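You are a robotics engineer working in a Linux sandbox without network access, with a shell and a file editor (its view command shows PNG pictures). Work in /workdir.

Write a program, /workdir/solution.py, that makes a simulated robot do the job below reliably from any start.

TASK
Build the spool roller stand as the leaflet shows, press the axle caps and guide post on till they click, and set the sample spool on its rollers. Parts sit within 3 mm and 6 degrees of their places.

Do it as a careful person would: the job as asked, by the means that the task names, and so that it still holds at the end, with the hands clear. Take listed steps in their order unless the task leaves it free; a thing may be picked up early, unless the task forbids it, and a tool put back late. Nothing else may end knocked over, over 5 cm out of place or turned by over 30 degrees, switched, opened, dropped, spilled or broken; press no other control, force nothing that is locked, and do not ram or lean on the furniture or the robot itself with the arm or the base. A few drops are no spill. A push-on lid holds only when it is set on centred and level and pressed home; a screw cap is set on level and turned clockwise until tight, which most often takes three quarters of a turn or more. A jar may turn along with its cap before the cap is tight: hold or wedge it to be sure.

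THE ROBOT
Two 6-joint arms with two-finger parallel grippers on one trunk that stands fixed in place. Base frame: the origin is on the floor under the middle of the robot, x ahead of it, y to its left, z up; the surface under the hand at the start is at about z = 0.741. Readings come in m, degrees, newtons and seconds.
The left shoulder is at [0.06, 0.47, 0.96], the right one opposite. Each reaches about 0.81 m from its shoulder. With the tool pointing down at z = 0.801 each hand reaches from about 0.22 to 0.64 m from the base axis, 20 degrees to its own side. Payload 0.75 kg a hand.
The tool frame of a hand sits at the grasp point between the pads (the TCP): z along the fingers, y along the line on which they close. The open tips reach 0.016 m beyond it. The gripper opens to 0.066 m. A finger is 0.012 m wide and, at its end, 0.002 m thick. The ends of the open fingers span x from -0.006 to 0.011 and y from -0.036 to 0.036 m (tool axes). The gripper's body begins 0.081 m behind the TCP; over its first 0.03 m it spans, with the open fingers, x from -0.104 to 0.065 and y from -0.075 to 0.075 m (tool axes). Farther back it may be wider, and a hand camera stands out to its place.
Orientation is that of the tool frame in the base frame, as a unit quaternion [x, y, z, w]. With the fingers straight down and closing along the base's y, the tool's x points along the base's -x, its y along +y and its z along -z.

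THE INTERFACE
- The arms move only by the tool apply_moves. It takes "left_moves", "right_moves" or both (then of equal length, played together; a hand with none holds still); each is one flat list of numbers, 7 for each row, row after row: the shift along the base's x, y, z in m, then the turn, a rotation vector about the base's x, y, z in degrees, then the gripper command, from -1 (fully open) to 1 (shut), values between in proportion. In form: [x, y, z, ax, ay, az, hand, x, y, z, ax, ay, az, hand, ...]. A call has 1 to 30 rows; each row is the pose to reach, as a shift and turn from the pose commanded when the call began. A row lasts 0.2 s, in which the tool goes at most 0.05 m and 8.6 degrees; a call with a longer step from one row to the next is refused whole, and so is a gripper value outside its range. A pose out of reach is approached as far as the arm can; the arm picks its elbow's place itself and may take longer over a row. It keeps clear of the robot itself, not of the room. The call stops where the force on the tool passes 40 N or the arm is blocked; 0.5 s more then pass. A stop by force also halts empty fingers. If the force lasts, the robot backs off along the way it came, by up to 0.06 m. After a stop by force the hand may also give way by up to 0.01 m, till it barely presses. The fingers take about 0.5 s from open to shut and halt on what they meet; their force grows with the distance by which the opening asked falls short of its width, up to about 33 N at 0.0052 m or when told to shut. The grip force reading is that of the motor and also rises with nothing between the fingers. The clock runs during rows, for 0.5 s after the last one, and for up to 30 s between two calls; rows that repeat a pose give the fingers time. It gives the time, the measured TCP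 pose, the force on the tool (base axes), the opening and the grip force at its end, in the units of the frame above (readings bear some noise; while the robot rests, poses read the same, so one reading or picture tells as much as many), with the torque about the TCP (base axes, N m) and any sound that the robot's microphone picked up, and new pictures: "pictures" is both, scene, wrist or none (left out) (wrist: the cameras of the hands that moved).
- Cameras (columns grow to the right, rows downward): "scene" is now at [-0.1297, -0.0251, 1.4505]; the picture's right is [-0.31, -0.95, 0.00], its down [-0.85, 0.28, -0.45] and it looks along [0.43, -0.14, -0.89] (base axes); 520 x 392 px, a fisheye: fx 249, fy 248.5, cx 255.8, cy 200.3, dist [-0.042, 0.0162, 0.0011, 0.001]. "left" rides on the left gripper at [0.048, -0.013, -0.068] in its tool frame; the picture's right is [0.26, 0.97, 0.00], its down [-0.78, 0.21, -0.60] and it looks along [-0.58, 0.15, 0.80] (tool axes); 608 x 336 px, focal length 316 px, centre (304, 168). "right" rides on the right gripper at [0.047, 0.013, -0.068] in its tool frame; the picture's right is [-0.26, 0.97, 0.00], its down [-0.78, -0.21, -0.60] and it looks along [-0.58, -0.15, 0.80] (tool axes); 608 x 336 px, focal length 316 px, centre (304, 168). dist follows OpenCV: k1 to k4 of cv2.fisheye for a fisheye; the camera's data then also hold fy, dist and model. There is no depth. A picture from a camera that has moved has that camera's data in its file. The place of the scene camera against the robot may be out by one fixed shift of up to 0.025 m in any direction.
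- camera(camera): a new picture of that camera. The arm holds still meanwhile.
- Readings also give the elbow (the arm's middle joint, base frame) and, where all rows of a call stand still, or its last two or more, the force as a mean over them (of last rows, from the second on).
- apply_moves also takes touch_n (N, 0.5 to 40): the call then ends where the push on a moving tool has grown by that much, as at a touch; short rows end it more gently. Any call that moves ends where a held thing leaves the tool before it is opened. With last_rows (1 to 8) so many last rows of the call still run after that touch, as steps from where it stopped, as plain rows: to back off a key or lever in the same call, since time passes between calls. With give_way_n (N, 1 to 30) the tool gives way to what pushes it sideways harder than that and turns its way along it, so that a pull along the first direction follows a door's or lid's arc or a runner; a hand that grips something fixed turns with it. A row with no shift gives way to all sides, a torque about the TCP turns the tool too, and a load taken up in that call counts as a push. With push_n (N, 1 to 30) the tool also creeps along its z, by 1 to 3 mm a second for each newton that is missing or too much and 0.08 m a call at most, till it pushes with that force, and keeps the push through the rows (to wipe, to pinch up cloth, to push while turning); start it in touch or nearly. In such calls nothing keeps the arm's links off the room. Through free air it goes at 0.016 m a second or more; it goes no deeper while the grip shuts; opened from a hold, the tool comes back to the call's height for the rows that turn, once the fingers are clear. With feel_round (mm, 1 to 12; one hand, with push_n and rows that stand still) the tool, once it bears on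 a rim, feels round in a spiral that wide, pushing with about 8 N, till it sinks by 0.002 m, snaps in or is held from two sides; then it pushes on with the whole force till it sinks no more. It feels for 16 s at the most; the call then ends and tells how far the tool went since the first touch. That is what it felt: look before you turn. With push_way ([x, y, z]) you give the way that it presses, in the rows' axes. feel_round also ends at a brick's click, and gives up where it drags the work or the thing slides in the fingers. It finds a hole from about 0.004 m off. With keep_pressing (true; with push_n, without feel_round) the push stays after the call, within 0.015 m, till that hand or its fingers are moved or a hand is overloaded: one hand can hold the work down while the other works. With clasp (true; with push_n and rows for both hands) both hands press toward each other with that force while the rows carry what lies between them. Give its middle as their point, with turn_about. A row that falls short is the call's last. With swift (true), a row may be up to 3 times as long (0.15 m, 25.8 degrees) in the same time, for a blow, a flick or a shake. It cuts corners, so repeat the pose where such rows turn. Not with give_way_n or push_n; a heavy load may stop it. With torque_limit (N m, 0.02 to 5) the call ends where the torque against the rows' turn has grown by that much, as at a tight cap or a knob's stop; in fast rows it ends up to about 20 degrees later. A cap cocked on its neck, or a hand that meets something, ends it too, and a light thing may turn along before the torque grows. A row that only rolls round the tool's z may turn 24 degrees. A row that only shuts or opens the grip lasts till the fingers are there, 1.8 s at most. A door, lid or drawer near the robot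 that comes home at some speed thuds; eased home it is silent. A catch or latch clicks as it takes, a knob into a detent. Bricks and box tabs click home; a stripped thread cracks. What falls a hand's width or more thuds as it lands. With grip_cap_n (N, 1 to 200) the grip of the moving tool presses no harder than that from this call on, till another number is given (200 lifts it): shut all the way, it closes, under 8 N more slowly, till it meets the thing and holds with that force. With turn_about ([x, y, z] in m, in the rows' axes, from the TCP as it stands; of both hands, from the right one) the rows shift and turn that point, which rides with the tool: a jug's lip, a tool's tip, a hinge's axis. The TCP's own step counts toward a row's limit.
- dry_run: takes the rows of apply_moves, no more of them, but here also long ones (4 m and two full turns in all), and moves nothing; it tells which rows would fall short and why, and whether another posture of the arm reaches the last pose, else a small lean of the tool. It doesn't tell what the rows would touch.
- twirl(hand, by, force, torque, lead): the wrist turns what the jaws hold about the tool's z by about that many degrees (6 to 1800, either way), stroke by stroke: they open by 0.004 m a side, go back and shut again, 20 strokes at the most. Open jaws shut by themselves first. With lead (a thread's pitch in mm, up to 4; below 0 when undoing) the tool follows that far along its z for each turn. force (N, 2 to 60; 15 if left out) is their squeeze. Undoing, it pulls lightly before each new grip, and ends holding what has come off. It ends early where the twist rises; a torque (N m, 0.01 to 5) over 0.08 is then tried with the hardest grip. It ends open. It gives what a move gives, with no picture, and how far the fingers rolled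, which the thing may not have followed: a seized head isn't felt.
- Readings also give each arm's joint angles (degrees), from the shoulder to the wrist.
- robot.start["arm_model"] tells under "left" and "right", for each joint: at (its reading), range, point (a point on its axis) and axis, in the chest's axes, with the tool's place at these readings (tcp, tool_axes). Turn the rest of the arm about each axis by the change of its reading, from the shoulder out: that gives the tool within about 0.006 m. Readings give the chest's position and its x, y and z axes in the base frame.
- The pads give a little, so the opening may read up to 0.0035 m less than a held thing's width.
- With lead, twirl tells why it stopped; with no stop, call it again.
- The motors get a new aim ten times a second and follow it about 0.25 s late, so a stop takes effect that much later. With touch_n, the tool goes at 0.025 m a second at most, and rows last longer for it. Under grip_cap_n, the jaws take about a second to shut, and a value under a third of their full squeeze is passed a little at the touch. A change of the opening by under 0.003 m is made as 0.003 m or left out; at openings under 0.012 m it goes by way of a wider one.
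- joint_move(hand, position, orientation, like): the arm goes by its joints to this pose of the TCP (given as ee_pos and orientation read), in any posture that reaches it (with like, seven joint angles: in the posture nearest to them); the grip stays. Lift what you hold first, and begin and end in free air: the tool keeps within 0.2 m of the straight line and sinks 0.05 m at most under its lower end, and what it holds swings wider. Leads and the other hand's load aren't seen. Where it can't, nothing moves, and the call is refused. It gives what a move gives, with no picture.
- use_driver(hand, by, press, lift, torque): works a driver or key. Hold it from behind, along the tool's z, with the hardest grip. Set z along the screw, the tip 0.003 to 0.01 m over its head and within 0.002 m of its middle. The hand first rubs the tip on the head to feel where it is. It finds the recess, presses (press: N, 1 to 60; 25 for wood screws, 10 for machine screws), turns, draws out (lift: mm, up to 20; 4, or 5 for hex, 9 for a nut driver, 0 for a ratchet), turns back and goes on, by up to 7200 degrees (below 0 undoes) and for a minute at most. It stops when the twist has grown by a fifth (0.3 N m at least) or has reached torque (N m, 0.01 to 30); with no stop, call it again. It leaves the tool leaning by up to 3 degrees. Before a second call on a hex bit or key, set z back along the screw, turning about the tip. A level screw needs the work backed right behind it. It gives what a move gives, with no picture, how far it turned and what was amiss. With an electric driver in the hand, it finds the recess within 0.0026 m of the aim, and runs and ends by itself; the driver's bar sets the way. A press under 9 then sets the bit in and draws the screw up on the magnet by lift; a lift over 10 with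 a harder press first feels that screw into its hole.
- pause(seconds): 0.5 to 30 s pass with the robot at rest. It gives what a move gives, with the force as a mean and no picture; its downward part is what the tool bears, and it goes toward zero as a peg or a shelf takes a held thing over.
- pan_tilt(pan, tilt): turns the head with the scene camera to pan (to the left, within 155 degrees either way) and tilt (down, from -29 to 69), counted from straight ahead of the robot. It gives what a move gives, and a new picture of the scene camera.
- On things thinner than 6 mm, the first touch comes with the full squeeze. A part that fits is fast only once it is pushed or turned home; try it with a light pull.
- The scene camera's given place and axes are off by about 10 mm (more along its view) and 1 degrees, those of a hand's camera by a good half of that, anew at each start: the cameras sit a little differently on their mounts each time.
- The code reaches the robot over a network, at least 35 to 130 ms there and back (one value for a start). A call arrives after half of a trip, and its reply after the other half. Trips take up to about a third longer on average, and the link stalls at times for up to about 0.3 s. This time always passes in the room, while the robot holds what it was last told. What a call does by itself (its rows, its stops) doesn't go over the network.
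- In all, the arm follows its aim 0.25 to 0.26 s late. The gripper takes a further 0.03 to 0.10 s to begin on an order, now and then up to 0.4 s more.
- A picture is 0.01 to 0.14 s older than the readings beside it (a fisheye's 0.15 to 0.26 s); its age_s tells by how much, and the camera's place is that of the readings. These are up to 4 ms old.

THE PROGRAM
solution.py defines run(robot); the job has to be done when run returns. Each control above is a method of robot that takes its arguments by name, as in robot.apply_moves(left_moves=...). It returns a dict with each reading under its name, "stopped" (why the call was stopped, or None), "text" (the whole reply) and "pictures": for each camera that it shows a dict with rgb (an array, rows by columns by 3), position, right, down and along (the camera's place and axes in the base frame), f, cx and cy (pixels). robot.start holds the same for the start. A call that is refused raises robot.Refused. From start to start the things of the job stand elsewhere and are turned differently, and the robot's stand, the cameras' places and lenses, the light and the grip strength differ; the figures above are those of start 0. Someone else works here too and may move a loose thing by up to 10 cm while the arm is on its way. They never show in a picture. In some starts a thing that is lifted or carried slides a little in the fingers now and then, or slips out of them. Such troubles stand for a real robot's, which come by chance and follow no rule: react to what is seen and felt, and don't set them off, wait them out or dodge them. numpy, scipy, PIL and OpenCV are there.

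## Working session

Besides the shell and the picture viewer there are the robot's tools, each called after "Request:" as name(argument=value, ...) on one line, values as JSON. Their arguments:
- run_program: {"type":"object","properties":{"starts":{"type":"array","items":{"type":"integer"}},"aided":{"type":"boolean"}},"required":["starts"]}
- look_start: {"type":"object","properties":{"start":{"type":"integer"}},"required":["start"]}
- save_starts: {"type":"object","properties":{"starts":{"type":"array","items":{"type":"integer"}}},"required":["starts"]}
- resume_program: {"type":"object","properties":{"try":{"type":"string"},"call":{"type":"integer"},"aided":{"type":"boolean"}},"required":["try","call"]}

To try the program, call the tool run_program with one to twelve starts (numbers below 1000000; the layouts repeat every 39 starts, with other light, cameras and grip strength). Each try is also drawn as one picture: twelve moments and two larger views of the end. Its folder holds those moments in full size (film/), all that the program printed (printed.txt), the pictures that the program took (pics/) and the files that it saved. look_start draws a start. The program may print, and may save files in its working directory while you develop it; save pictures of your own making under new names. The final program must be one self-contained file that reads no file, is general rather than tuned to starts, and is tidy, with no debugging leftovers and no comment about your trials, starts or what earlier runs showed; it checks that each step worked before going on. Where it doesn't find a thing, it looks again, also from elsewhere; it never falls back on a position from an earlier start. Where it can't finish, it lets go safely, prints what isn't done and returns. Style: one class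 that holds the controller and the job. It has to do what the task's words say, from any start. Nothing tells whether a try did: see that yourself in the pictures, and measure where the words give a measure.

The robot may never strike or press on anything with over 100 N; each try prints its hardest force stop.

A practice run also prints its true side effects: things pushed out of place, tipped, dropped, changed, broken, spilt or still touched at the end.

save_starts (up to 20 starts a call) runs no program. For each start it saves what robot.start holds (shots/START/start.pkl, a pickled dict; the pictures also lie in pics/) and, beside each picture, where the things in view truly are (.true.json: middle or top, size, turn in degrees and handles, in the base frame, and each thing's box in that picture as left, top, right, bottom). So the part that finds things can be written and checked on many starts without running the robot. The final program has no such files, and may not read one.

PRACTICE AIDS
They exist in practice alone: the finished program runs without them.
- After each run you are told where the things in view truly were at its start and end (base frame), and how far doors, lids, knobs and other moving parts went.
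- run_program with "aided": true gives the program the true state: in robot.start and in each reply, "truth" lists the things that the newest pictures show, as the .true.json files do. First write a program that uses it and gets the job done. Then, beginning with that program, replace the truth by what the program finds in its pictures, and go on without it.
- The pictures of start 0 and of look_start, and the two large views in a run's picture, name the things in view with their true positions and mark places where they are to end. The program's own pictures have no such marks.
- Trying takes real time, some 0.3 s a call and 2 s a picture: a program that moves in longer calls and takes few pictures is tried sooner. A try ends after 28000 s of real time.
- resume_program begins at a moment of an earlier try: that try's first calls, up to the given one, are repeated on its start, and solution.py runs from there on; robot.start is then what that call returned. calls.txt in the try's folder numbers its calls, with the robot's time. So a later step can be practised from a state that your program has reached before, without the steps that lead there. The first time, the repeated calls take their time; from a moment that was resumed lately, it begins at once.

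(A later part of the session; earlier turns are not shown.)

```bash
cd /workdir && cat src/74_handle.py src/76_job.py
```

```text
    # ------------------------------------------------------------ handling

    def recheck(self, thing, views, prior=IN_PLACE):
        """Corrects a thing's pose from fresh views. Returns the fit, or None if the thing is not about there.

        Glints and shadows can hold a fit fast, so a poor one is begun again from poses round about.
        """
        count = 50 if thing.kind.shape.radius < 60 * MM else 4
        jolts = np.random.default_rng(0).normal(size=(count, 6)) @ inv(np.linalg.cholesky(prior))
        best = self.match(thing, views, thing.pose, prior, (8, 5, 3, 2))
        for start in [[(24, 16, 12, 8, 5, 3, 2)]] + [[(5, 3, 2), jolt] for jolt in jolts]:
            if best.support > 0.75 or best.shown < 5:
                break
            found = self.match(thing, views, thing.pose, prior, *start)
            if found.support > best.support + 0.04 and found.shown > 15:
                best = found
        if best.support > 0.5 and best.shown > 15:
            self.shift(thing, best.pose)
            return best
        return None

    def tie(self, view, thing):
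        """Corrects the place of a view's camera by a thing that it should show; tells whether it does."""
        known = thing.pose
        found = self.recheck(thing, [view])
        view.camera = known @ inv(thing.pose) @ view.camera
        self.shift(thing, known)
        return bool(found)

    def pick_station(self, thing, *gone):
        return make_station(thing.kind, thing.pose @ thing.kind.alike, LIFT, self.table,
                            self.bodies(thing, *gone) + self.fence)

    def table_station(self, thing, T):
        return make_station(thing.kind, T @ thing.kind.alike, LIFT, self.table, self.bodies(thing) + self.fence)

    def stand(self, stage, base):
        """The bodies of the stand on a base at this pose once so many steps are done, and all other bodies."""
        built = [(BASE.shape, base)] + [(step.kind.shape, base @ step.seat) for step in STEPS[:stage]]
        return built, self.bodies(self.base, *self.parts[:stage]) + self.fence

    def seat_station(self, number, base):
        """Where a step's part is let go, on a base at this pose."""
        step, (built, around) = STEPS[number], self.stand(number + 1, base)
        return make_station(step.kind, base @ pose(step.way * step.short) @ step.seat @ step.kind.freedom,
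                            base[:3, :3] @ step.way * (step.depth + RUN_UP - step.short), self.table, around, built[:-1])

    def backing(self, number, base, pusher, holds, extra=()):
        """How the other hand holds the base against a pusher's hand, or None. The stronger both are, the cheaper."""
        step, side = STEPS[number], HANDS[pusher == 'left']
        plan = choose_touch(side, holds, base, sum(self.stand(number + 1, base), list(extra)), self.table)
        if plan:
            line = apply(base, step.seat[:3, 3]), base[:3, :3] @ step.way
            plan.strength = min(strength(pusher, *line), strength(side, *line) + TABLE_GRIP)
            plan.cost += (26 / plan.strength) ** 5
        return plan

    def pressing(self, number, base, backed):
        """The best hand and grip for pressing a step's part home, with or without backing; or None."""
        plans, obstacles = [], sum(self.stand(max(number, self.done) + 1, base), [])
        for side in HANDS:
            plan = choose_touch(side, STEPS[number].presses, base, obstacles, self.table)
            if plan:
                plan.backing = backed and self.backing(number, base, side, plan.grip.holds, hand_bodies(plan.way[0], OPEN))
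                plan.cost += plan.backing.cost if plan.backing else 0
                plans += [plan] * (bool(plan.backing) == backed)
        return min(plans, key=lambda plan: plan.cost, default=None)

    def step_station(self, number, base):
        """A step's seat, with the cost of holding the base added where it has to be held."""
        station = self.seat_station(number, base)
        for costs, side in zip(station.costs, HANDS if STEPS[number].holds else ()):
            backing = self.backing(number, base, side, STEPS[number].holds)
            costs += backing.cost if backing else np.inf
        return station

    def approach(self, arm, tool):
        """Goes in along the fingers from just behind a tool pose."""
        arm.engaged = True
        self.glide(arm, tool @ pose(-Z * 18 * MM), within=1.2 * MM)
        self.glide(arm, tool @ pose(-Z * 2 * MM), stride=9 * MM)
        self.glide(arm, tool, within=0.7 * MM)

    def close_on(self, arm, thing, grip):
        self.approach(arm, thing.pose @ grip.tool)
        self.set_fingers(arm, 0)
        if not -4 * MM < arm.width - grip.width < 2 * MM:
            self.release(arm)
            raise RuntimeError(f'the fingers missed the {thing.kind.name}')

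    def seize(self, thing, target):
        """Takes hold of a thing with a grip that also serves the target station; returns the arm and the pose there."""
        for _ in range(4):
            if thing.lost:
                self.refind(thing)
            plan = choose_grip(self.pick_station(thing), target)
            if not plan:
                break
            arm = self.arms[plan.side]
            self.shift(thing, plan.poses[0])
            self.park(self.other(arm))
            self.set_fingers(arm, plan.grip.opening)
            self.travel(arm, thing.pose @ plan.grip.tool @ BACK_OFF)
            view = self.look(arm)
            for member in filter(None, (thing.on, thing)):
                if not self.recheck(member, [view]):
                    self.refind(member)
                    break
            else:
                if norm(gap(plan.poses[0], thing.pose)[:3]) < 8 * MM:
                    self.close_on(arm, thing, plan.grip)
                    arm.load, arm.grip, arm.source, thing.on = thing, plan.grip, (thing.pose, thing.on), None
                    return arm, plan.poses[1]
        raise RuntimeError(f'the {thing.kind.name} cannot be gripped')

    def lift(self, arm):
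        self.glide(arm, pose(Z * 4 * MM) @ arm.pose, free=False)
        self.glide(arm, pose(LIFT - Z * 4 * MM) @ arm.pose, free=False)

    def gauge(self, thing, views, prior):
        """Corrects a thing's pose by one view after the other; tells whether any of them shows it."""
        seen = False
        for view in views:
            found = self.recheck(thing, [view], prior)
            if found:
                seen, prior = True, inv(inv(prior + found.information) + inv(BETWEEN_HANDS))
        return seen

    def inspect(self, arm, views):
        """Measures how the load really lies in the fingers; tells whether the views show it."""
        thing = arm.load
        if arm.width < arm.grip.width - 4 * MM:
            raise RuntimeError(f'the {thing.kind.name} slipped out of the fingers')
        prior = certainty((1.5, 0.5, 1.5, 2, 5, 1.5), thing.pose, arm.pose @ pose(FINGERTIPS))
        return bool(self.recheck(thing, views, prior) or self.gauge(thing, views, prior))

    def holding_at(self, arm, T):
        """The tool pose that brings the load to a pose."""
        return T @ inv(arm.load.pose) @ arm.pose

    def release(self, arm):
        """Lets go of whatever the fingers hold or bear on, and draws them back."""
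        self.ease_off()
        arm.load = None
        if arm.width > 2 * MM:
            self.set_fingers(arm, min(OPEN, round(arm.width / MM + 9)))
        self.glide(arm, arm.pose @ BACK_OFF, stride=16 * MM)
        arm.engaged = False

    def set_down(self, arm, T, on=None):
        """Puts the load down on the table or on a rack."""
        thing = arm.load
        self.travel(arm, self.holding_at(arm, pose(LIFT) @ T))
        self.inspect(arm, [self.look(arm)])
        self.glide(arm, self.holding_at(arm, pose(Z * (15 if on else 4) * MM) @ T), within=MM)
        self.glide(arm, self.holding_at(arm, pose(-Z * MM) @ T), stride=6 * MM, free=False)
        self.release(arm)
        self.shift(thing, T)
        thing.on = on

    def move_to_spot(self, thing, T):
        """Sets a thing down elsewhere on the table."""
        arm, goal = self.seize(thing, self.table_station(thing, T))
        self.lift(arm)
        self.set_down(arm, goal)
        self.confirm(thing)

    def confirm(self, thing):
        """Looks whether a thing on the table is where it should be, and else searches for it."""
        if thing.lost or not self.recheck(thing, [self.view_of(thing.pose[:3, 3], 0.13 + thing.kind.shape.radius)], ON_TABLE):
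            self.refind(thing)

    def line_up(self, arm, step, seat):
        """Hovers the load before its seat and measures both with the cameras of both hands."""
        tool = self.holding_at(arm, self.base.pose @ seat)
        way, sight = self.base.pose[:3, :3] @ step.way, tool[:3, :3] @ (FINGERTIPS - arm.mount[:3, 3])
        hover = pose(way * (step.depth + RUN_UP)) @ tool
        self.travel(arm, hover @ BACK_OFF)
        wide = self.look(arm)
        self.glide(arm, hover)
        second = self.view_of(apply(arm.load.pose, step.nose) - way * RUN_UP,
                              0.16 + step.kind.shape.radius, np.cross(way, sight),
                              hand_bodies(tool, OPEN) + hand_bodies(tool @ BACK_OFF, OPEN))
        own = self.look(arm)
        if not self.gauge(self.base, [second, wide, own], IN_PLACE):
            raise RuntimeError('the base does not show where it should be')
        seen = self.inspect(arm, [own] + [second] * self.tie(second, self.base))
        if not seen or step.kind is AXLE and abs(arm.load.pose[:3, 0] @ arm.pose[:3, 2]) > 5.5 * DEG:
            raise RuntimeError(f'the {step.kind.name} lies askew in the fingers')

    def hold_base(self, backing):
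        """Grips the stand or bears on it, and presses it onto the table; returns the arm that does."""
        arm = self.arms[backing.side]
        self.reach_for(arm, backing.grip)
        if backing.grip.width:
            self.close_on(arm, self.base, backing.grip)
        else:
            self.approach(arm, self.base.pose @ backing.grip.tool)
        arm.stay = arm.q
        self.brace(arm, 0 * X)
        return arm

    def reach_for(self, arm, grip):
        """Brings an empty hand before a grip on the stand, and sees from there just where the stand is."""
        self.set_fingers(arm, grip.opening)
        self.travel(arm, self.base.pose @ grip.tool @ BACK_OFF)
        if not self.recheck(self.base, [self.look(arm)]):
            raise RuntimeError('the base does not show where it should be')

    def brace(self, arm, force):
        """Has the hand on the base return what the table's friction does not take of a force."""
        arm.push = wrench(force / 2 - Z * HOLD_DOWN)
        self.drive(arm, arm.stay, free=False)

    def feed(self, arm, goals, way, limit, helper=None):
        """Pushes the hand in against a way out, toward a pose or till a snap; returns how far it stays short.

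        The soft arm would swerve if it were just sent beyond what stops it. So slow going is turned
        into a push straight along the way, up to a limit in newtons. Stuck there, it tries the goals in turn.
        """
        def miss():
            given = apply(helper.pose - forward(helper.side, helper.stay), FINGERTIPS) * [1, 1, 0] if helper else 0
            return apply(arm.pose - goal, FINGERTIPS) - given

        force, stride, trim, snaps, least, stalls = 0, MM, np.zeros(3), self.snaps, np.inf, 0
        while True:
            goal = goals[stalls % len(goals)]
            if helper:
                self.brace(helper, way * force)
            before, arm.push = miss(), wrench(-way * force)
            shift = apply(arm.pose - goal, FINGERTIPS) - before + way * (before @ way - stride) + trim
            self.drive(arm, inverse(arm.side, pose(shift) @ goal), free=False)
            short, gain = miss() @ way, (before - miss()) @ way
            print('dbg feed', round(force), (self.base.pose[:3, :3].T @ miss() / MM).round(1))
            least, stalls = (short, 0) if short < least - 0.5 * MM else (least, stalls + (force >= limit))
            if short < 0 or self.snaps > snaps or stalls > 2 * len(goals) - 2 or norm(miss() - way * short) > 12 * MM:
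                return short
            trim = np.clip(trim - 0.3 * (miss() - way * short), -3 * MM, 3 * MM)
            force = np.clip(force + np.clip(2 - gain / MM, -3, 2), 0, limit)
            stride = np.clip(gain, 0.5 * MM, 2 * MM)

    def squeeze(self, arm, grip, helper, limit):
        """Shuts the fingers like a vice, till a snap or till they get no further.

        The hand follows as the span shrinks. Where the base is held, the arm adds a push of its own up
        to a limit in newtons.
        """
        end, snaps = self.base.pose @ grip.end, self.snaps
        way, trim, push, clamp, stalls = end[:3, 0], np.zeros(3), 0, 0, 0
        while (self.snaps == snaps or clamp < 12) and arm.width > 38 * MM and stalls < (7 if arm.width > 45 * MM else 2):
            before, hardest = arm.width, arm.opening < arm.width / MM - 10.5
            if not hardest:
                self.set_fingers(arm, arm.opening - 3.2)
            clamp, span = self.reply[arm.side + '_grip_force'], arm.width / MM - 1
            push = min(push + (5 if push < 13 else 2 * (stalls > 0)), clamp + 2, limit)
            tool = self.base.pose @ grip.at_span(span)
            miss = apply(arm.pose - tool, FINGERTIPS)
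            trim = np.clip(trim - 0.5 * (miss - way * (miss @ way)), -3 * MM, 3 * MM)
            tool = pose(way * (miss @ way - 0.7 * MM * bool(helper)) + trim) @ tool
            if helper:
                contacts = np.array([(15 + span, 3.5 * grip.side, 23.5), (14, 13 * grip.side, 11.5)]) * MM
                outer, inner = apply(end, contacts) - apply(tool, FINGERTIPS)
                self.brace(helper, way * push * 1.2)
                arm.push = (wrench(-way * (clamp + push / 2), outer)
                            + wrench(way * (clamp - push / 2) - Z * 0.3 * push, inner))
            self.drive(arm, inverse(arm.side, tool), free=False)
            stalls = stalls + 1 if hardest and before - arm.width < 0.25 * MM else 0
            print('dbg vice', round(push), round(clamp), round(arm.width / MM, 1), (end[:3, :3].T @ miss / MM).round())
        self.set_fingers(arm, arm.width / MM - 2.5)

    def press_home(self, number, out, backed):
        """Presses a step's part, which stands so far out of its seat, all the way in."""
        step, base = STEPS[number], self.base.pose
        plan = self.pressing(number, base, backed) or self.pressing(number, base, False)
        if not plan:
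            raise RuntimeError(f'no hand can press the {step.kind.name} home')
        arm, grip = self.arms[plan.side], plan.grip
        self.park(arm if plan.backing else self.other(arm))
        helper = plan.backing and self.hold_base(plan.backing)
        self.reach_for(arm, grip)
        if step.kind is POST:
            self.approach(arm, self.base.pose @ pose(Z * out) @ grip.tool)
            self.feed(arm, [self.base.pose @ at(z=-12) @ grip.tool], Z, 32)
        else:
            self.approach(arm, self.base.pose @ grip.at_span(min(43.5 + out / MM, 62.5)))
            self.squeeze(arm, grip, helper, plan.backing.strength if helper else 0)
        self.release(arm)
        if helper:
            self.release(helper)

    def ease_off(self):
        """Takes the push off both hands where they are."""
        holds = [(arm, arm.q, arm.push) for arm in self.arms.values() if arm.push.any()]
        for share, (arm, q, push) in product((0.8, 0.6, 0.4, 0.2, 0), holds):
            arm.push = push * share
            self.drive(arm, q, free=False)

    def advance(self, arm, step, seat, out, **how):
        """Moves the load till it is so far out of its seat; tells whether it got about there."""
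        T = self.base.pose @ pose(step.way * out) @ seat
        self.glide(arm, self.holding_at(arm, T), focus=apply(T, step.nose), **how)
        return (inv(self.base.pose) @ arm.load.pose - seat)[:3, 3] @ step.way < max(out + 3.5 * MM, step.short + 5 * MM)

    def offer(self, arm, step, seat):
        """Brings the load's nose exactly before the mouth of its seat."""
        self.advance(arm, step, seat, step.depth + RUN_UP - 2 * MM, within=1.2 * MM)
        self.advance(arm, step, seat, step.depth + 2 * MM, stride=3 * MM, within=0.7 * MM)

    def slip_in(self, arm, number, seat):
        """Puts a load that needs no force into its seat and lets go; tells whether it went in.

        Where it comes to stand on the rim, it is slid a little to each side.
        """
        step = STEPS[number]
        asides = [pose(2.2 * MM * np.cross(step.way, axis)) for axis in (0 * X, Y, -Y, X + Z, -X - Z)]
        self.offer(arm, step, seat)
        for out in np.linspace(step.depth, step.short - MM, 5)[1:]:
            aside = next((T for T in asides if self.advance(arm, step, T @ seat, out, free=False)), None)
            if aside is None:
                self.advance(arm, step, seat, step.depth + RUN_UP, stride=4 * MM, free=False)
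                return False
            seat = aside @ seat
        arm.load.on = self.base
        self.release(arm)
        return True

    def thread(self, arm, number, seat):
        """Pushes an axle through the near bearing and the roller, and lets go; tells whether it found the bore.

        The other hand holds the base. Where the axle sticks, it is twisted a little to and fro.
        """
        step, known = STEPS[number], self.base.pose
        backing = self.backing(number, known, arm.side, step.holds)
        if not backing:
            raise RuntimeError('no hand can hold the base')
        helper = self.hold_base(backing)
        self.shift(self.base, known)
        self.recheck(self.base, [self.look(arm)], SLID)
        way, home = self.base.pose[:3, :3] @ step.way, self.base.pose @ seat
        if not arm.load.on:
            self.offer(arm, step, seat)
            if self.feed(arm, [self.holding_at(arm, pose(way * (step.depth - 5 * MM)) @ home)], way, 5, helper) < 2.5 * MM:
                arm.load.on = self.base
        entered = bool(arm.load.on)
        if entered:
            goal = pose(way * step.short) @ home
            twists = [self.holding_at(arm, goal @ at(turn=X * angle)) for angle in (0, 7, 0, -7)]
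            arm.load.pose = pose(way * self.feed(arm, twists, way, backing.strength, helper)) @ goal
            arm.load = None
            self.release(arm)
        else:
            self.ease_off()
            self.advance(arm, step, seat, step.depth + RUN_UP, stride=4 * MM, free=False)
        self.release(helper)
        return entered

    def put_in(self, number):
        """Fetches a step's part and brings it into its seat; where it snags, measures anew and tries again."""
        step, thing = STEPS[number], self.parts[number]
        begun = step.kind is AXLE and thing.on is self.base
        arm, goal = self.seize(thing, self.step_station(number, self.base.pose))
        seat = pose(step.seat[:3, 3], twist(inv(self.base.pose) @ goal)[3:])
        if begun:
            thing.on = self.base
        else:
            self.lift(arm)
        for _ in range(3):
            if not begun:
                self.line_up(arm, step, seat)
            if (self.thread if step.kind is AXLE else self.slip_in)(arm, number, seat):
                return
        raise RuntimeError(f'the {step.kind.name} does not go in')

    def seating(self, number):
        """Sees how far a step's part stands out of its seat. Infinite if it is not in line with it."""
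        step, thing = STEPS[number], self.parts[number]
        tail = -0.6 * step.nose
        if thing.on is self.base and self.lies_in(thing, self.base, inv(self.base.pose) @ thing.pose, tail):
            T = inv(self.base.pose) @ thing.pose
            offset, askew = apply(T - step.seat, tail), norm(np.cross(T[:3, 0], X))
            print('seat', number, (offset / MM).round(1), round(askew / DEG, 1))
            if norm(np.cross(offset, step.way)) < (7 if step.presses else 2.7) * MM and askew < 12 * DEG:
                return offset @ step.way
        return np.inf

    # ------------------------------------------------------------ the job

    def best_spot(self, numbers):
        """Where on the table the base lets the hands do these steps most easily, or None."""
        picks = {n: self.pick_station(self.parts[n], self.base, *self.parts[:n]) for n in numbers}
        least = {n: choose_grip(picks[n]) for n in numbers}
        numbers = sorted(filter(least.get, numbers), key=lambda n: STEPS[n].kind not in (AXLE, CAP))
        spots = [self.base.pose, *free_spots(BASE, self.outline, self.bodies(self.base), self.table, 0.02, turns(Z, 24))]
        limit, best, bounds = 6, None, np.zeros(len(spots))
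        for (k, T), n in product(enumerate(spots), numbers):
            if bounds[k] < limit:
                bounds[k] = max(bounds[k], grip_costs(picks[n], self.seat_station(n, T)).min() - least[n].cost)
        for k in np.argsort(bounds):
            worst = bounds[k]
            for n in numbers:
                if worst < limit:
                    plan = choose_grip(self.step_station(n, spots[k]), picks[n], limit=limit + least[n].cost)
                    worst = max(worst, plan.cost - least[n].cost) if plan else np.inf
                if worst < limit and STEPS[n].presses:
                    plan = self.pressing(n, spots[k], STEPS[n].kind is AXLE)
                    worst = max(worst, plan.cost) if plan else np.inf
            if worst < limit:
                limit, best = worst - 0.1, spots[k]
        return best

    def bring_within_reach(self, thing, target):
        """If no one grip serves both a thing's place and the target, sets it down where a second grip can."""
        source = self.pick_station(thing)
        direct = choose_grip(source, target)
        limit, best = direct.cost - 3 if direct else np.inf, None
        if limit < 0:
            return
        spots = free_spots(thing.kind, self.outline, self.bodies(thing), self.table, 0.03, turns(Z, 12))
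        stops = [self.table_station(thing, T) for T in spots]
        for stop in sorted(stops, key=lambda stop: grip_costs(source, stop).min() + grip_costs(stop, target).min()):
            first = choose_grip(source, stop, limit=limit - grip_costs(stop, target).min())
            second = first and choose_grip(stop, target, limit=limit - first.cost)
            if second:
                limit, best = first.cost + second.cost - 0.2, stop
        if best:
            self.move_to_spot(thing, best.poses[0])

    def stage_base(self):
        """Puts the base where the hands can do all the steps that remain, or else as many of the next ones as can be."""
        spots = (self.best_spot(range(self.done, end)) for end in range(len(STEPS), self.done, -1))
        spot = next((spot for spot in spots if spot is not None), self.base.pose)
        if spot is not self.base.pose:
            self.bring_within_reach(self.base, self.table_station(self.base, spot))
            self.move_to_spot(self.base, spot)

    def mount(self, number):
        """Looks at how far a step has got and does the next thing that it needs; tells whether it is done."""
        step, thing, out = STEPS[number], self.parts[number], self.seating(number)
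        if thing.snapped or (out < 2.5 * MM and step.kind not in (CAP, POST)):
            return True
        if out > (step.short + 4.5 * MM if step.kind is AXLE else step.depth - 4 * MM if step.presses else 0):
            self.put_in(number)
            return False
        snaps, again = self.snaps, thing.pressed
        try:
            if step.kind is CAP and again:
                self.press_home(number - 2, 0, True)
            thing.pressed = True
            self.press_home(number, out, step.kind is AXLE or step.kind is CAP and again)
        finally:
            thing.snapped = step.kind is not AXLE and self.snaps > snaps
        return False

    def free_hands(self):
        """Gets both hands clear after a mishap. A part that is still carried goes back where it came from."""
        for arm in sorted(self.arms.values(), key=lambda arm: bool(arm.load)):
            thing = arm.load
            if thing and not thing.on:
                if arm.width > arm.grip.width - 4 * MM:
                    self.set_down(arm, *arm.source)
                else:
                    thing.lost = True
            if arm.engaged:
                self.release(arm)

    def persist(self, action, tries):
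        """Repeats an action till it reports success, clearing up after each mishap."""
        trouble = None
        for _ in range(tries):
            try:
                if trouble:
                    self.free_hands()
                    self.confirm(self.base)
                trouble = None
                if action():
                    return
            except (RuntimeError, self.robot.Refused) as error:
                trouble = error
                print('trouble:', self.done, error)
        raise RuntimeError(trouble or 'it does not go home')

    def prepare(self):
        self.survey()
        self.stage_base()
        self.calibrate_arms(0.2, 0.08, 4)

    def build(self):
        self.prepare()
        for self.done in range(self.done, len(STEPS)):
            self.persist(partial(self.mount, self.done), 7)
        for arm in self.arms.values():
            self.park(arm)


def run(robot):
    Builder(robot).build()
```

```bash
cd /workdir && cat src/60_plan.py src/70_control.py src/72_look.py
```

```text
# ---------------------------------------------------------------- planning

BACK_OFF = pose(-Z * 45 * MM)
LIFT = Z * 32 * MM
RUN_UP = 8 * MM


def hand_bodies(tool, opening):
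    return [(shape, tool) for shape in hand_shapes(opening)]


def is_clear(side, tool, opening, obstacles, table, margin=0.5 * MM, loads=()):
    """Whether hand, forearm and loads keep a margin from the table and from (shape, pose) obstacles."""
    bodies = hand_bodies(tool, opening) + [(shape, tool @ T) for shape, T in loads]
    if min(apply(T, shape.corners)[:, 2].min() for shape, T in bodies) < table + margin:
        return False
    forearm = np.linspace(*chain(side, inverse(side, tool))[2:4, :3, 3], 12)
    return not any(any(collide(shape, T, other, U, margin) for shape, T in bodies)
                   or touches(other, apply(inv(U), forearm), 45 * MM) for other, U in obstacles)


def make_station(kind, poses, way_out, table, obstacles, seat=()):
    """A place where a thing is gripped or let go in any of these poses, with the strain of each hand and grip.

    The bodies of the seat may touch the thing, but not the hand.
    """
    tools = poses @ np.array([grip.tool for grip in kind.grips])[:, None]
    upright = tools[..., 2, 2] < -0.5
    way = np.array([tools[upright], tools[upright] @ BACK_OFF, pose(way_out) @ tools[upright]])
    costs = np.full((2,) + upright.shape, np.inf)
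    costs[:, upright] = [strain(side, way).max(0) for side in HANDS]
    return Record(kind=kind, poses=poses, way_out=way_out, table=table, obstacles=obstacles, seat=list(seat),
                  costs=costs, checked=np.zeros(costs.shape, bool))


def serves(side, grip, T, station):
    """Whether the hand gets to and from a thing at pose T, both empty and with the thing."""
    tool, shape, bodies = T @ grip.tool, station.kind.shape, station.seat + station.obstacles
    carried = [pose(station.way_out * share) @ tool for share in (1, 0.5)]
    loads = [(shape, inv(grip.tool))] if station.way_out.any() else []
    return (is_clear(side, carried[0], grip.opening, station.obstacles, station.table, 4 * MM, loads)
            and all(is_clear(side, U, grip.opening, bodies + [(shape, T)], station.table) for U in (tool, tool @ BACK_OFF))
            and all(is_clear(side, U, grip.opening, bodies, station.table) for U in carried))


def grip_costs(*stations):
    """For each hand and grip, the least cost of serving all stations that is not ruled out yet."""
    return sum(station.costs.min(2) for station in stations) + [grip.cost for grip in stations[0].kind.grips]


def choose_grip(*stations, limit=np.inf):
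    """The best hand and grip that serve all stations, with the thing's pose at each; or None."""
    while True:
        costs = grip_costs(*stations)
        hand, number = np.unravel_index(costs.argmin(), costs.shape)
        plan = Record(cost=costs.min(), side=HANDS[hand], grip=stations[0].kind.grips[number], poses=[])
        if plan.cost >= limit:
            return None
        for station in stations:
            choice = hand, number, station.costs[hand, number].argmin()
            plan.poses.append(station.poses[choice[2]])
            if not (station.checked[choice] or serves(plan.side, plan.grip, plan.poses[-1], station)):
                station.costs[choice] = np.inf
                break
            station.checked[choice] = True
        else:
            return plan


def choose_touch(side, grips, base, obstacles, table):
    """The easiest of these grips on the stand that a hand has room for, or None."""
    plans = [Record(side=side, grip=grip, way=base @ grip.tool @ np.array([np.eye(4), BACK_OFF])) for grip in grips]
    for plan in plans:
        plan.cost = strain(side, plan.way).max() - 2 * (1 + plan.way[0, 2, 2]) + plan.grip.cost
    return next((plan for plan in sorted(plans, key=lambda plan: plan.cost) if plan.cost < np.inf
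                 and all(is_clear(side, T, plan.grip.opening, obstacles, table) for T in plan.way)), None)


def free_spots(kind, outline, obstacles, table, pitch, yaws):
    """The poses in which a thing stands apart from all obstacles, with its middle inside an outline."""
    def cells(points):
        return np.clip(points[..., :2] / (2 * MM) + 600, 0, 1199).astype(np.int32)

    inside, taken = np.zeros((2, 1200, 1200), np.uint8)
    cv2.fillConvexPoly(inside, cv2.convexHull(cells(outline)), 1)
    for shape, T in obstacles:
        cv2.fillConvexPoly(taken, cv2.convexHull(cells(apply(T, shape.corners))), 1)
    firm, free = ~grown(1 - inside, 12).T, (grown(inside, 20) & ~grown(taken, 5)).T
    middles = np.array([(x, y, table) for x, y in product(np.arange(-1, 1, pitch), repeat=2)])
    poses = np.array([pose(middle) @ yaws @ kind.rests[0]
                      for middle in middles[firm[tuple(cells(middles).T)]]]).reshape(-1, 4, 4)
    rim = np.array(list(product(*np.linspace(kind.shape.low, kind.shape.high, 7).T)))
    return np.array([T for T in poses if free[tuple(cells(apply(T, rim)).T)].all()])


# ---------------------------------------------------------------- the controller and the job

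OPEN = 66
HOLD_DOWN, TABLE_GRIP = 20, 11
PARKED = {side: at(330, y, 1040, Y * 180) for side, y in zip(HANDS, (420, -420))}
ON_TABLE = certainty((20, 20, 0.3, 0.15, 0.15, 10))
ANYHOW = certainty((30, 30, 30, 5, 5, 10))
IN_PLACE = certainty((3, 3, 0.4, 0.2, 0.2, 3))
SLID = certainty((1, 1, 0.01, 0.01, 0.01, 1))
BETWEEN_HANDS = certainty((0.4, 0.4, 0.3, 0.2, 0.2, 0.2))


class Builder:
    """Moves the arms, keeps track of the things on the table and works through the leaflet."""

    def __init__(self, robot):
        self.robot, self.table, self.things, self.fence, self.snaps = robot, 0.741, [], [], 0
        self.base, self.parts, self.outline, self.done = None, [], None, 0
        self.arms = {}
        for side in HANDS:
            picture = robot.start['pictures'][side]
            camera = frame(picture['position'], np.array(picture['along']), picture['down'])
            self.arms[side] = Record(
                side=side, mount=inv(forward(side, read_joints(side, robot.start))) @ camera, pose=np.eye(4),
                offset=np.zeros(6), sureness=np.diag(np.radians([1, 0.4, 0.6, 2, 1.5, 3]) ** -2),
                bias=np.zeros(6), drag=np.zeros(6), lessons=0, push=np.zeros(6), opening=OPEN,
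                load=None, engaged=False)
        self.read(robot.start)

    # ------------------------------------------------------------ moving

    def other(self, arm):
        return self.arms[HANDS[arm.side == 'left']]

    def read(self, reply):
        self.reply = reply
        self.snaps += 'snap' in reply['text'] or 'click' in reply['text']
        for side, arm in self.arms.items():
            before, arm.q = arm.pose, read_joints(side, reply) + arm.offset
            arm.pose, arm.width = forward(side, arm.q), reply[side + '_grip_width']
            if arm.load:
                self.shift(arm.load, arm.pose @ inv(before) @ arm.load.pose)

    def command(self, arm, q, way):
        """The motor angles that bring the soft joints to q against weight, friction and the wanted push."""
        push = arm.push + wrench(Z * (arm.load.kind.weight if arm.load else 0))
        return q - arm.offset + lead(arm.side, q, push) + arm.bias + way * (friction(arm.side, q) + arm.drag)

    def aim_at(self, arm, aim):
        """Sends the motors to these angles outright, which is more exact than by rows."""
        T = forward(arm.side, aim)
        self.read(self.robot.joint_move(hand=arm.side, position=T[:3, 3].tolist(),
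                                        orientation=Rotation.from_matrix(T[:3, :3]).as_quat().tolist(),
                                        like=self.reply[arm.side + '_joint angles']))
        arm.aim = aim

    def anchor(self, arm):
        """Tells an arm to stay where it is, so that later rows start from a known command."""
        arm.push = np.zeros(6)
        self.aim_at(arm, self.command(arm, arm.q, 0))

    def heed_stop(self, arm):
        stopped = self.reply['stopped']
        if stopped:
            self.anchor(arm)
            self.anchor(self.other(arm))
            raise RuntimeError(stopped)

    def send(self, arm, path):
        """Plays motor angles, a row each."""
        for first in range(0, len(path), 30):
            aims = path[first:first + 30]
            steps = np.array([gap(forward(arm.side, arm.aim), forward(arm.side, aim)) for aim in aims])
            rows = np.c_[steps[:, :3], steps[:, 3:] / DEG, np.full(len(aims), 1 - 2 * arm.opening / OPEN)]
            self.read(self.robot.apply_moves(**{arm.side + '_moves': rows.ravel().tolist()}))
            arm.aim = aims[-1]
            self.heed_stop(arm)

    def hop(self, arm, aim):
        """Makes a short move."""
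        try:
            self.aim_at(arm, aim)
            self.heed_stop(arm)
        except self.robot.Refused:
            self.send(arm, np.linspace(arm.aim, aim, 4 + int(row_count(arm.side, arm.aim, aim)))[1:])

    def drive(self, arm, q, free=True):
        """Moves an arm straight to joint angles. In free air, what it misses by teaches its bias and drag."""
        way = np.sign(q - arm.q) * (abs(q - arm.q) > 0.03 * DEG)
        first, last = self.command(arm, arm.q, way), self.command(arm, q, way)
        rows = row_count(arm.side, first, last)
        if rows > 0.1 and abs(first - arm.aim).max() > 0.5 * DEG:
            self.hop(arm, first)
        if rows < 0.5:
            self.hop(arm, last)
        else:
            shares = (1 - np.cos(np.linspace(0, np.pi, 3 + int(1.6 * rows)))) / 2
            self.send(arm, first + np.outer(shares[1:], last - first))
            arm.lessons = 0
        if free:
            arm.lessons += 1
            miss = np.clip(q - arm.q, -0.5 * DEG, 0.5 * DEG) / (min(arm.lessons + 3, 9) if rows < 0.5 else 9)
            arm.bias += miss * abs(way)
            arm.drag += 0.6 * miss * way

    def joints_for(self, arm, T, focus):
        """Joint angles for a tool pose. A slight change is made without the elbow, and is exact at the focus."""
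        q = inverse(arm.side, T)
        if abs(q[2] - arm.q[2]) < 0.8 * DEG:
            rows = jacobian(arm.side, q, focus) * np.repeat([1, 0.03], 3)[:, None]
            q += (arm.q[2] - q[2]) * np.insert(-np.linalg.pinv(np.delete(rows, 2, 1)) @ rows[:, 2], 2, 1)
        return q

    def glide(self, arm, T, stride=15 * MM, within=np.inf, focus=None, free=True):
        """Moves the tool along a line in strides, then corrects till the focus is within so much of its place."""
        focus = apply(T, FINGERTIPS) if focus is None else focus
        start, step = arm.pose, gap(arm.pose, T)
        for share in np.linspace(0, 1, 2 + int(norm(step[:3]) / stride))[1:]:
            U = moved(start, step * share)
            self.drive(arm, self.joints_for(arm, U, focus), free)
        for attempt in range(12):
            if norm(apply(arm.pose @ inv(T), focus) - focus) < within * (1 + attempt / 10):
                break
            self.drive(arm, self.joints_for(arm, T, focus), free)

    def route(self, arm, goal):
        """Joint angles along the lowest way to a tool pose that touches nothing, or None."""
        loads = placed(self.group(arm.load), inv(arm.pose) @ arm.load.pose) if arm.load else []
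        obstacles = self.bodies(arm.load) + self.fence + self.hand(self.other(arm))
        ends = np.array([apply(T, FINGERTIPS) for T in (arm.pose, goal)])
        for height in 0, 0.08, 0.11, 0.15, 0.2, 0.26, 0.32:
            knots = [arm.q, inverse(arm.side, goal)]
            for T in arm.pose, goal:
                rise = self.table + height - T[2, 3]
                if rise > 0:
                    above = pose(rise * (Z + 0.25 * unit(SHOULDER[arm.side] - T[:3, 3]) * [1, 1, 0])) @ T
                    knots.insert(-1, np.clip(inverse(arm.side, above), JOINT_LOW, JOINT_HIGH))
            tools = (forward(arm.side, q) for a, b in zip(knots, knots[1:])
                     for q in np.linspace(a, b, 2 + int(2 * row_count(arm.side, a, b)))[1:])
            if all(is_clear(arm.side, T, round(arm.width / MM), obstacles, self.table,
                            min(15 * MM, 0.2 * norm(ends - apply(T, FINGERTIPS), axis=1).min()), loads) for T in tools):
                return knots[1:]
        return None

    def travel(self, arm, goal):
        knots = self.route(arm, goal)
        if knots is None:
            self.glide(arm, pose(LIFT) @ arm.pose)
            knots = self.route(arm, goal)
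        if knots is None:
            raise RuntimeError('there is no free way for the hand')
        for q in knots:
            self.drive(arm, q)

    def park(self, arm):
        """Takes an arm out of the way, after the other one if that one hems it in."""
        other = self.other(arm)
        if norm(gap(arm.pose, PARKED[arm.side])) > 0.05:
            if not other.engaged and not self.route(arm, PARKED[arm.side]):
                self.travel(other, PARKED[other.side])
            self.travel(arm, PARKED[arm.side])

    def set_fingers(self, arm, opening):
        """Opens the fingers to so many millimetres; 0 grips."""
        if opening != arm.opening:
            arm.opening = opening
            self.send(arm, [arm.aim] * 3)

    # ------------------------------------------------------------ what lies where

    def add(self, kind, T=np.eye(4), on=None):
        """Notes a thing, along with what a rack of its kind holds. It counts as lost until it is seen."""
        thing = Record(number=len(self.things), kind=kind, pose=T, on=on, lost=on is None, pressed=False, snapped=False)
        self.things.append(thing)
        for rider, offset in kind.holds:
            self.add(rider, T @ offset, thing)
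        return thing

    def family(self, thing):
        return [thing] + [rider for rider in self.things if rider.on is thing]

    def shift(self, thing, T):
        change = nudge(twist(T)) @ inv(thing.pose)
        for member in self.family(thing):
            member.pose = change @ member.pose

    def group(self, thing):
        """The shapes of a thing and of what lies on it, with their poses in its frame."""
        return [(member.kind.shape, inv(thing.pose) @ member.pose) for member in self.family(thing)]

    def bodies(self, *but):
        """Shape and pose of every thing whose place is known, but for these and what lies on them."""
        return [(thing.kind.shape, thing.pose) for thing in self.things
                if not (thing.on or thing).lost and thing not in but and not (thing.on and thing.on in but)]

    def hand(self, arm):
        return hand_bodies(arm.pose, round(arm.width / MM))

    # ------------------------------------------------------------ looking

    def look(self, arm):
        picture = self.robot.camera(camera=arm.side)['pictures'][arm.side]
        view = make_view(picture['rgb'], arm.pose @ arm.mount, picture['f'], (picture['cx'] - 0.5, picture['cy'] - 0.5))
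        view.fingers, view.q, view.hand = finger_shape(round(arm.width / MM, 1)), arm.q, self.hand(self.other(arm))
        view.hidden = grown(render(view, [(view.fingers, arm.pose)]), 3)
        return view

    def match(self, thing, views, guess, prior, reaches=(16, 12, 8, 5, 3, 2), jolt=np.zeros(6)):
        """Fits a thing and what lies on it to views, with everything else in the way."""
        sights = [(view, self.group(thing), self.bodies(thing) + view.hand) for view in views]
        return fit(sights, guess, prior, reaches, jolt)

    def viewpoints(self, arm, point, distance):
        """Tool poses whose camera sees a point between the fingertips from about so far, and their costs."""
        eye = frame(arm.mount[:3, 3], FINGERTIPS - arm.mount[:3, 3], Y)
        tools, costs = [], []
        for tilt, scale in product((8, 22, 36, 50, 60), (1, 1.25, 1.6, 2.1, 2.8)):
            eyes = turns(Z, 12)[:, None] @ at(turn=Y * (180 - tilt)) @ pose(-Z * distance * scale) @ turns(Z, 12)
            tools.append(pose(point) @ eyes.reshape(-1, 4, 4) @ inv(eye))
            costs.append(0.5 * strain(arm.side, tools[-1]) + ((tilt - 25) / 40) ** 2 + 2 * (scale - 1))
        return np.vstack(tools), np.concatenate(costs)

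    def go_first(self, arm, point, tools, costs, obstacles=()):
        """Travels to the cheapest viewpoint with room around it and a free line of sight; tells whether it did."""
        solid = self.bodies() + self.fence + self.hand(self.other(arm)) + list(obstacles)
        screens = [(shape, inv(T)) for shape, T in solid if not touches(shape, apply(inv(T), [point]), 10 * MM)]
        for T in tools[np.argsort(costs)[:min(400, np.isfinite(costs).sum())]]:
            eye = apply(T, arm.mount[:3, 3])
            if (all(cast(shape, apply(U, eye), apply(U, [point])) > 1 for shape, U in screens)
                    and is_clear(arm.side, T, OPEN, solid, self.table, 25 * MM) and self.route(arm, T)):
                self.travel(arm, T)
                self.set_fingers(arm, OPEN)
                return True
        return False

    def view_of(self, point, distance, along=np.zeros(3), obstacles=()):
        """A view of a point by whichever free hand gets the better one, if possible along this line."""
        options = []
        for arm in [arm for arm in self.arms.values() if not arm.load]:
            tools, costs = self.viewpoints(arm, point, distance)
            costs += 0.1 * norm(inverse(arm.side, tools) - arm.q, axis=1)
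            costs -= 6 * abs(unit((tools @ arm.mount)[:, :3, 3] - point) @ unit(along))
            options.append((arm, tools, costs))
        for arm, tools, costs in sorted(options, key=lambda option: option[2].min()):
            if not self.other(arm).load:
                self.park(self.other(arm))
            if self.go_first(arm, point, tools, costs, obstacles):
                return self.look(arm)
        raise RuntimeError('no camera gets a view of the place')

    def overviews(self):
        """Views from high up: the middle of the table first, then its sides, then all from other angles."""
        for toward, y in product((Z, Z + 0.5 * Y, Z - 0.5 * Y), (0.14, -0.14, 0.42, -0.42)):
            yield self.view_of(np.array([0.42 - 0.1 * abs(y), y, self.table]), 0.42, toward)

    def sightings(self, thing, view, prior=ON_TABLE, rests=1):
        """The fits of a thing to the patches of its colour in a view, the most convincing first."""
        guesses = detect(view, thing.kind, self.group(thing), thing.kind.rests[:rests], self.table,
                         self.bodies(thing) + view.hand)
        guesses = [guess for guess in guesses
                   if not any(touches(shape, apply(inv(T), [guess.pose[:3, 3]]), MM) for shape, T in self.fence)]
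        fits = []
        for guess in guesses[:9]:
            found = self.match(thing, [view], guess.pose, prior)
            found.merit = found.support * found.shown ** 0.25 * guess.overlap ** 0.5
            if found.support > 0.5 and found.shown > 12:
                fits.append(found)
        return sorted(fits, key=lambda found: -found.merit)

    def find(self, thing, views, rests=1):
        """Looks for a thing in views, and takes a sighting for true once a second, closer view bears it out."""
        thing.on, thing.lost, tried = None, True, []
        for view in views:
            for sighting in self.sightings(thing, view, rests=rests):
                point = sighting.pose[:3, 3]
                if sum(norm(point - other) < 15 * MM for other in tried) > 3 * (sighting.support > 0.8):
                    continue
                tried.append(point)
                closer = self.view_of(point, 0.13 + 1.2 * thing.kind.shape.radius, view.camera[:3, 3] - point)
                fits = [self.match(thing, [closer], sighting.pose, ON_TABLE), *self.sightings(thing, closer, rests=rests)]
                for found in sorted(fits, key=lambda found: -found.support * found.shown ** 0.25):
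                    if found.support > 0.6 and found.shown > 15 and norm(found.pose[:3, 3] - point) < 15 * MM:
                        self.shift(thing, found.pose)
                        thing.lost = False
                        return
        raise RuntimeError(f'the {thing.kind.name} is nowhere to be seen')

    def empty_seats(self, kind):
        """The free seats for a kind of part, on the racks and on the base."""
        seats = [(rack, seat) for rack in self.things for held, seat in rack.kind.holds if held is kind]
        seats += [(self.base, step.seat) for step in STEPS if step.kind is kind and not step.presses]
        return [(holder, seat) for holder, seat in seats
                if all(norm((rider.pose - holder.pose @ seat)[:3, 3]) > 8 * MM for rider in self.family(holder))]

    def lies_in(self, thing, holder, seat, focus=0 * X):
        """Looks at a seat from two sides or more. If the thing is about there, notes just how it lies."""
        outward, views = X * np.sign(apply(seat, focus)[0]), []
        thing.on, thing.pose = holder, holder.pose @ seat
        for toward in Y + 0.6 * outward, -Y + 0.6 * outward, outward:
            view = self.view_of(apply(thing.pose, focus), 0.15 + thing.kind.shape.radius,
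                                holder.pose[:3, :3] @ (Z + 0.8 * toward))
            if not (self.tie(view, holder) if views else self.recheck(holder, [view])):
                raise RuntimeError(f'the {holder.kind.name} does not show where it should be')
            views.append(view)
            if len(views) > 1 and self.recheck(thing, views[-2:], certainty((2, 2, 2, 4, 4, 4))):
                thing.lost = False
                return True
        thing.on, thing.lost = None, True
        return False

    def refind(self, thing):
        """Looks for a thing that is not where it was: in the seats below it, around that place, then everywhere."""
        thing.on, thing.lost = None, True
        point = np.r_[thing.pose[:2, 3], self.table]
        for holder, seat in self.empty_seats(thing.kind):
            if norm((holder.pose @ seat)[:2, 3] - point[:2]) < 40 * MM and self.lies_in(thing, holder, seat):
                return
        nearby = (self.view_of(point, 0.3, toward) for toward in (Z, Z - 0.6 * X))
        self.find(thing, (view for views in (nearby, self.overviews()) for view in views), rests=None)

    def calibrate_camera(self, arm):
        """Finds how the camera sits on the hand from its pictures of the fingers."""
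        sights = []
        for opening in 20, 44, OPEN:
            self.set_fingers(arm, opening)
            view = self.look(arm)
            view.camera, view.hidden = arm.mount, np.zeros_like(view.hidden)
            sights.append((view, [(view.fingers, np.eye(4))], []))
        found = fit(sights, np.eye(4), certainty((5, 5, 5, 0.6, 0.6, 0.6)), (50, 40, 30, 20, 12, 8, 4, 2, 2))
        arm.mount = inv(found.pose) @ arm.mount

    def circle_base(self, arm, distance, height, count):
        """Sees the base from postures as unlike as can be, with the fingertips above a height."""
        self.park(self.other(arm))
        point, seen = self.base.pose[:3, 3], []
        tools, costs = self.viewpoints(arm, point, distance)
        costs[(tools[:, 2, 3] < self.table + height) | (tools[:, 2, 2] > -0.65)] = np.inf
        joints, novelty = inverse(arm.side, tools) * [2, 2, 2, 1, 2, 0.5], np.full(len(tools), 2.0)
        for _ in range(count):
            if self.go_first(arm, point, tools, costs - 2 * novelty):
                novelty = np.minimum(novelty, norm(joints - arm.q * [2, 2, 2, 1, 2, 0.5], axis=1))
                for found in self.sightings(self.base, self.look(arm), ANYHOW)[:1]:
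                    if found.support > 0.8:
                        seen.append(Record(arm=arm, reading=arm.q - arm.offset, base=inv(arm.pose) @ found.pose,
                                           information=found.information))
        return seen

    def calibrate_arms(self, distance, height, count):
        """Finds the joints' offsets and the table's height that make all views of the base agree."""
        for _ in range(3):
            seen = [sight for arm in self.arms.values() for sight in self.circle_base(arm, distance, height, count)]
            if len(seen) >= count:
                offsets, sureness, base, misfit = solve_offsets(list(self.arms.values()), seen)
                if misfit < 2.5 * MM:
                    for arm, offset, sure in zip(self.arms.values(), offsets, sureness):
                        arm.offset, arm.sureness = offset, sure
                    for thing in self.things:
                        thing.pose = pose(Z * (base[2, 3] - self.table)) @ thing.pose
                    self.table = base[2, 3]
                    self.shift(self.base, base)
                    self.read(self.reply)
                    return
            self.find_base()
        raise RuntimeError('the views of the base do not agree')

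    def find_base(self):
        for view in self.overviews():
            for found in self.sightings(self.base, view, ANYHOW):
                if found.support > 0.8 and found.shown > 100:
                    self.shift(self.base, found.pose)
                    self.base.lost = False
                    return
        raise RuntimeError('the base is nowhere to be seen')

    def survey(self):
        """Calibrates cameras and arms, and finds the whole kit."""
        for arm in self.arms.values():
            self.anchor(arm)
            self.park(arm)
            self.calibrate_camera(arm)
        self.base = self.add(BASE)
        self.find_base()
        self.calibrate_arms(0.29, 0.19, 6)
        views = tee(self.overviews(), 5)
        axle_rack, bearing_rack = self.add(AXLE_RACK), self.add(BEARING_RACK)
        self.find(axle_rack, views[0])
        self.find(bearing_rack, views[1])
        behind = frame(Z * self.table + self.base.pose[:3, 3] * [1, 1, 0], Z,
                       np.cross(Z, axle_rack.pose[:3, 3] - bearing_rack.pose[:3, 3]))
        depth = max(apply(inv(behind) @ T, shape.corners)[:, 1].max() for shape, T in self.bodies())
        self.fence = [(LEAFLET, behind @ pose(Y * (depth + 5 * MM)))]
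        for kind, stream in zip((POST, CAP, CAP), views[2:]):
            self.find(self.add(kind), stream)
        for cap in self.things[-2:]:
            if cap.pose[:3, 0] @ behind[:3, 0] < 0:
                cap.pose = cap.pose @ at(turn=Z * 180)
        self.outline = np.vstack([apply(T, shape.corners) for shape, T in self.bodies()])
        for step in STEPS:
            self.parts.append(next(thing for thing in self.things if thing.kind is step.kind and thing not in self.parts))
```

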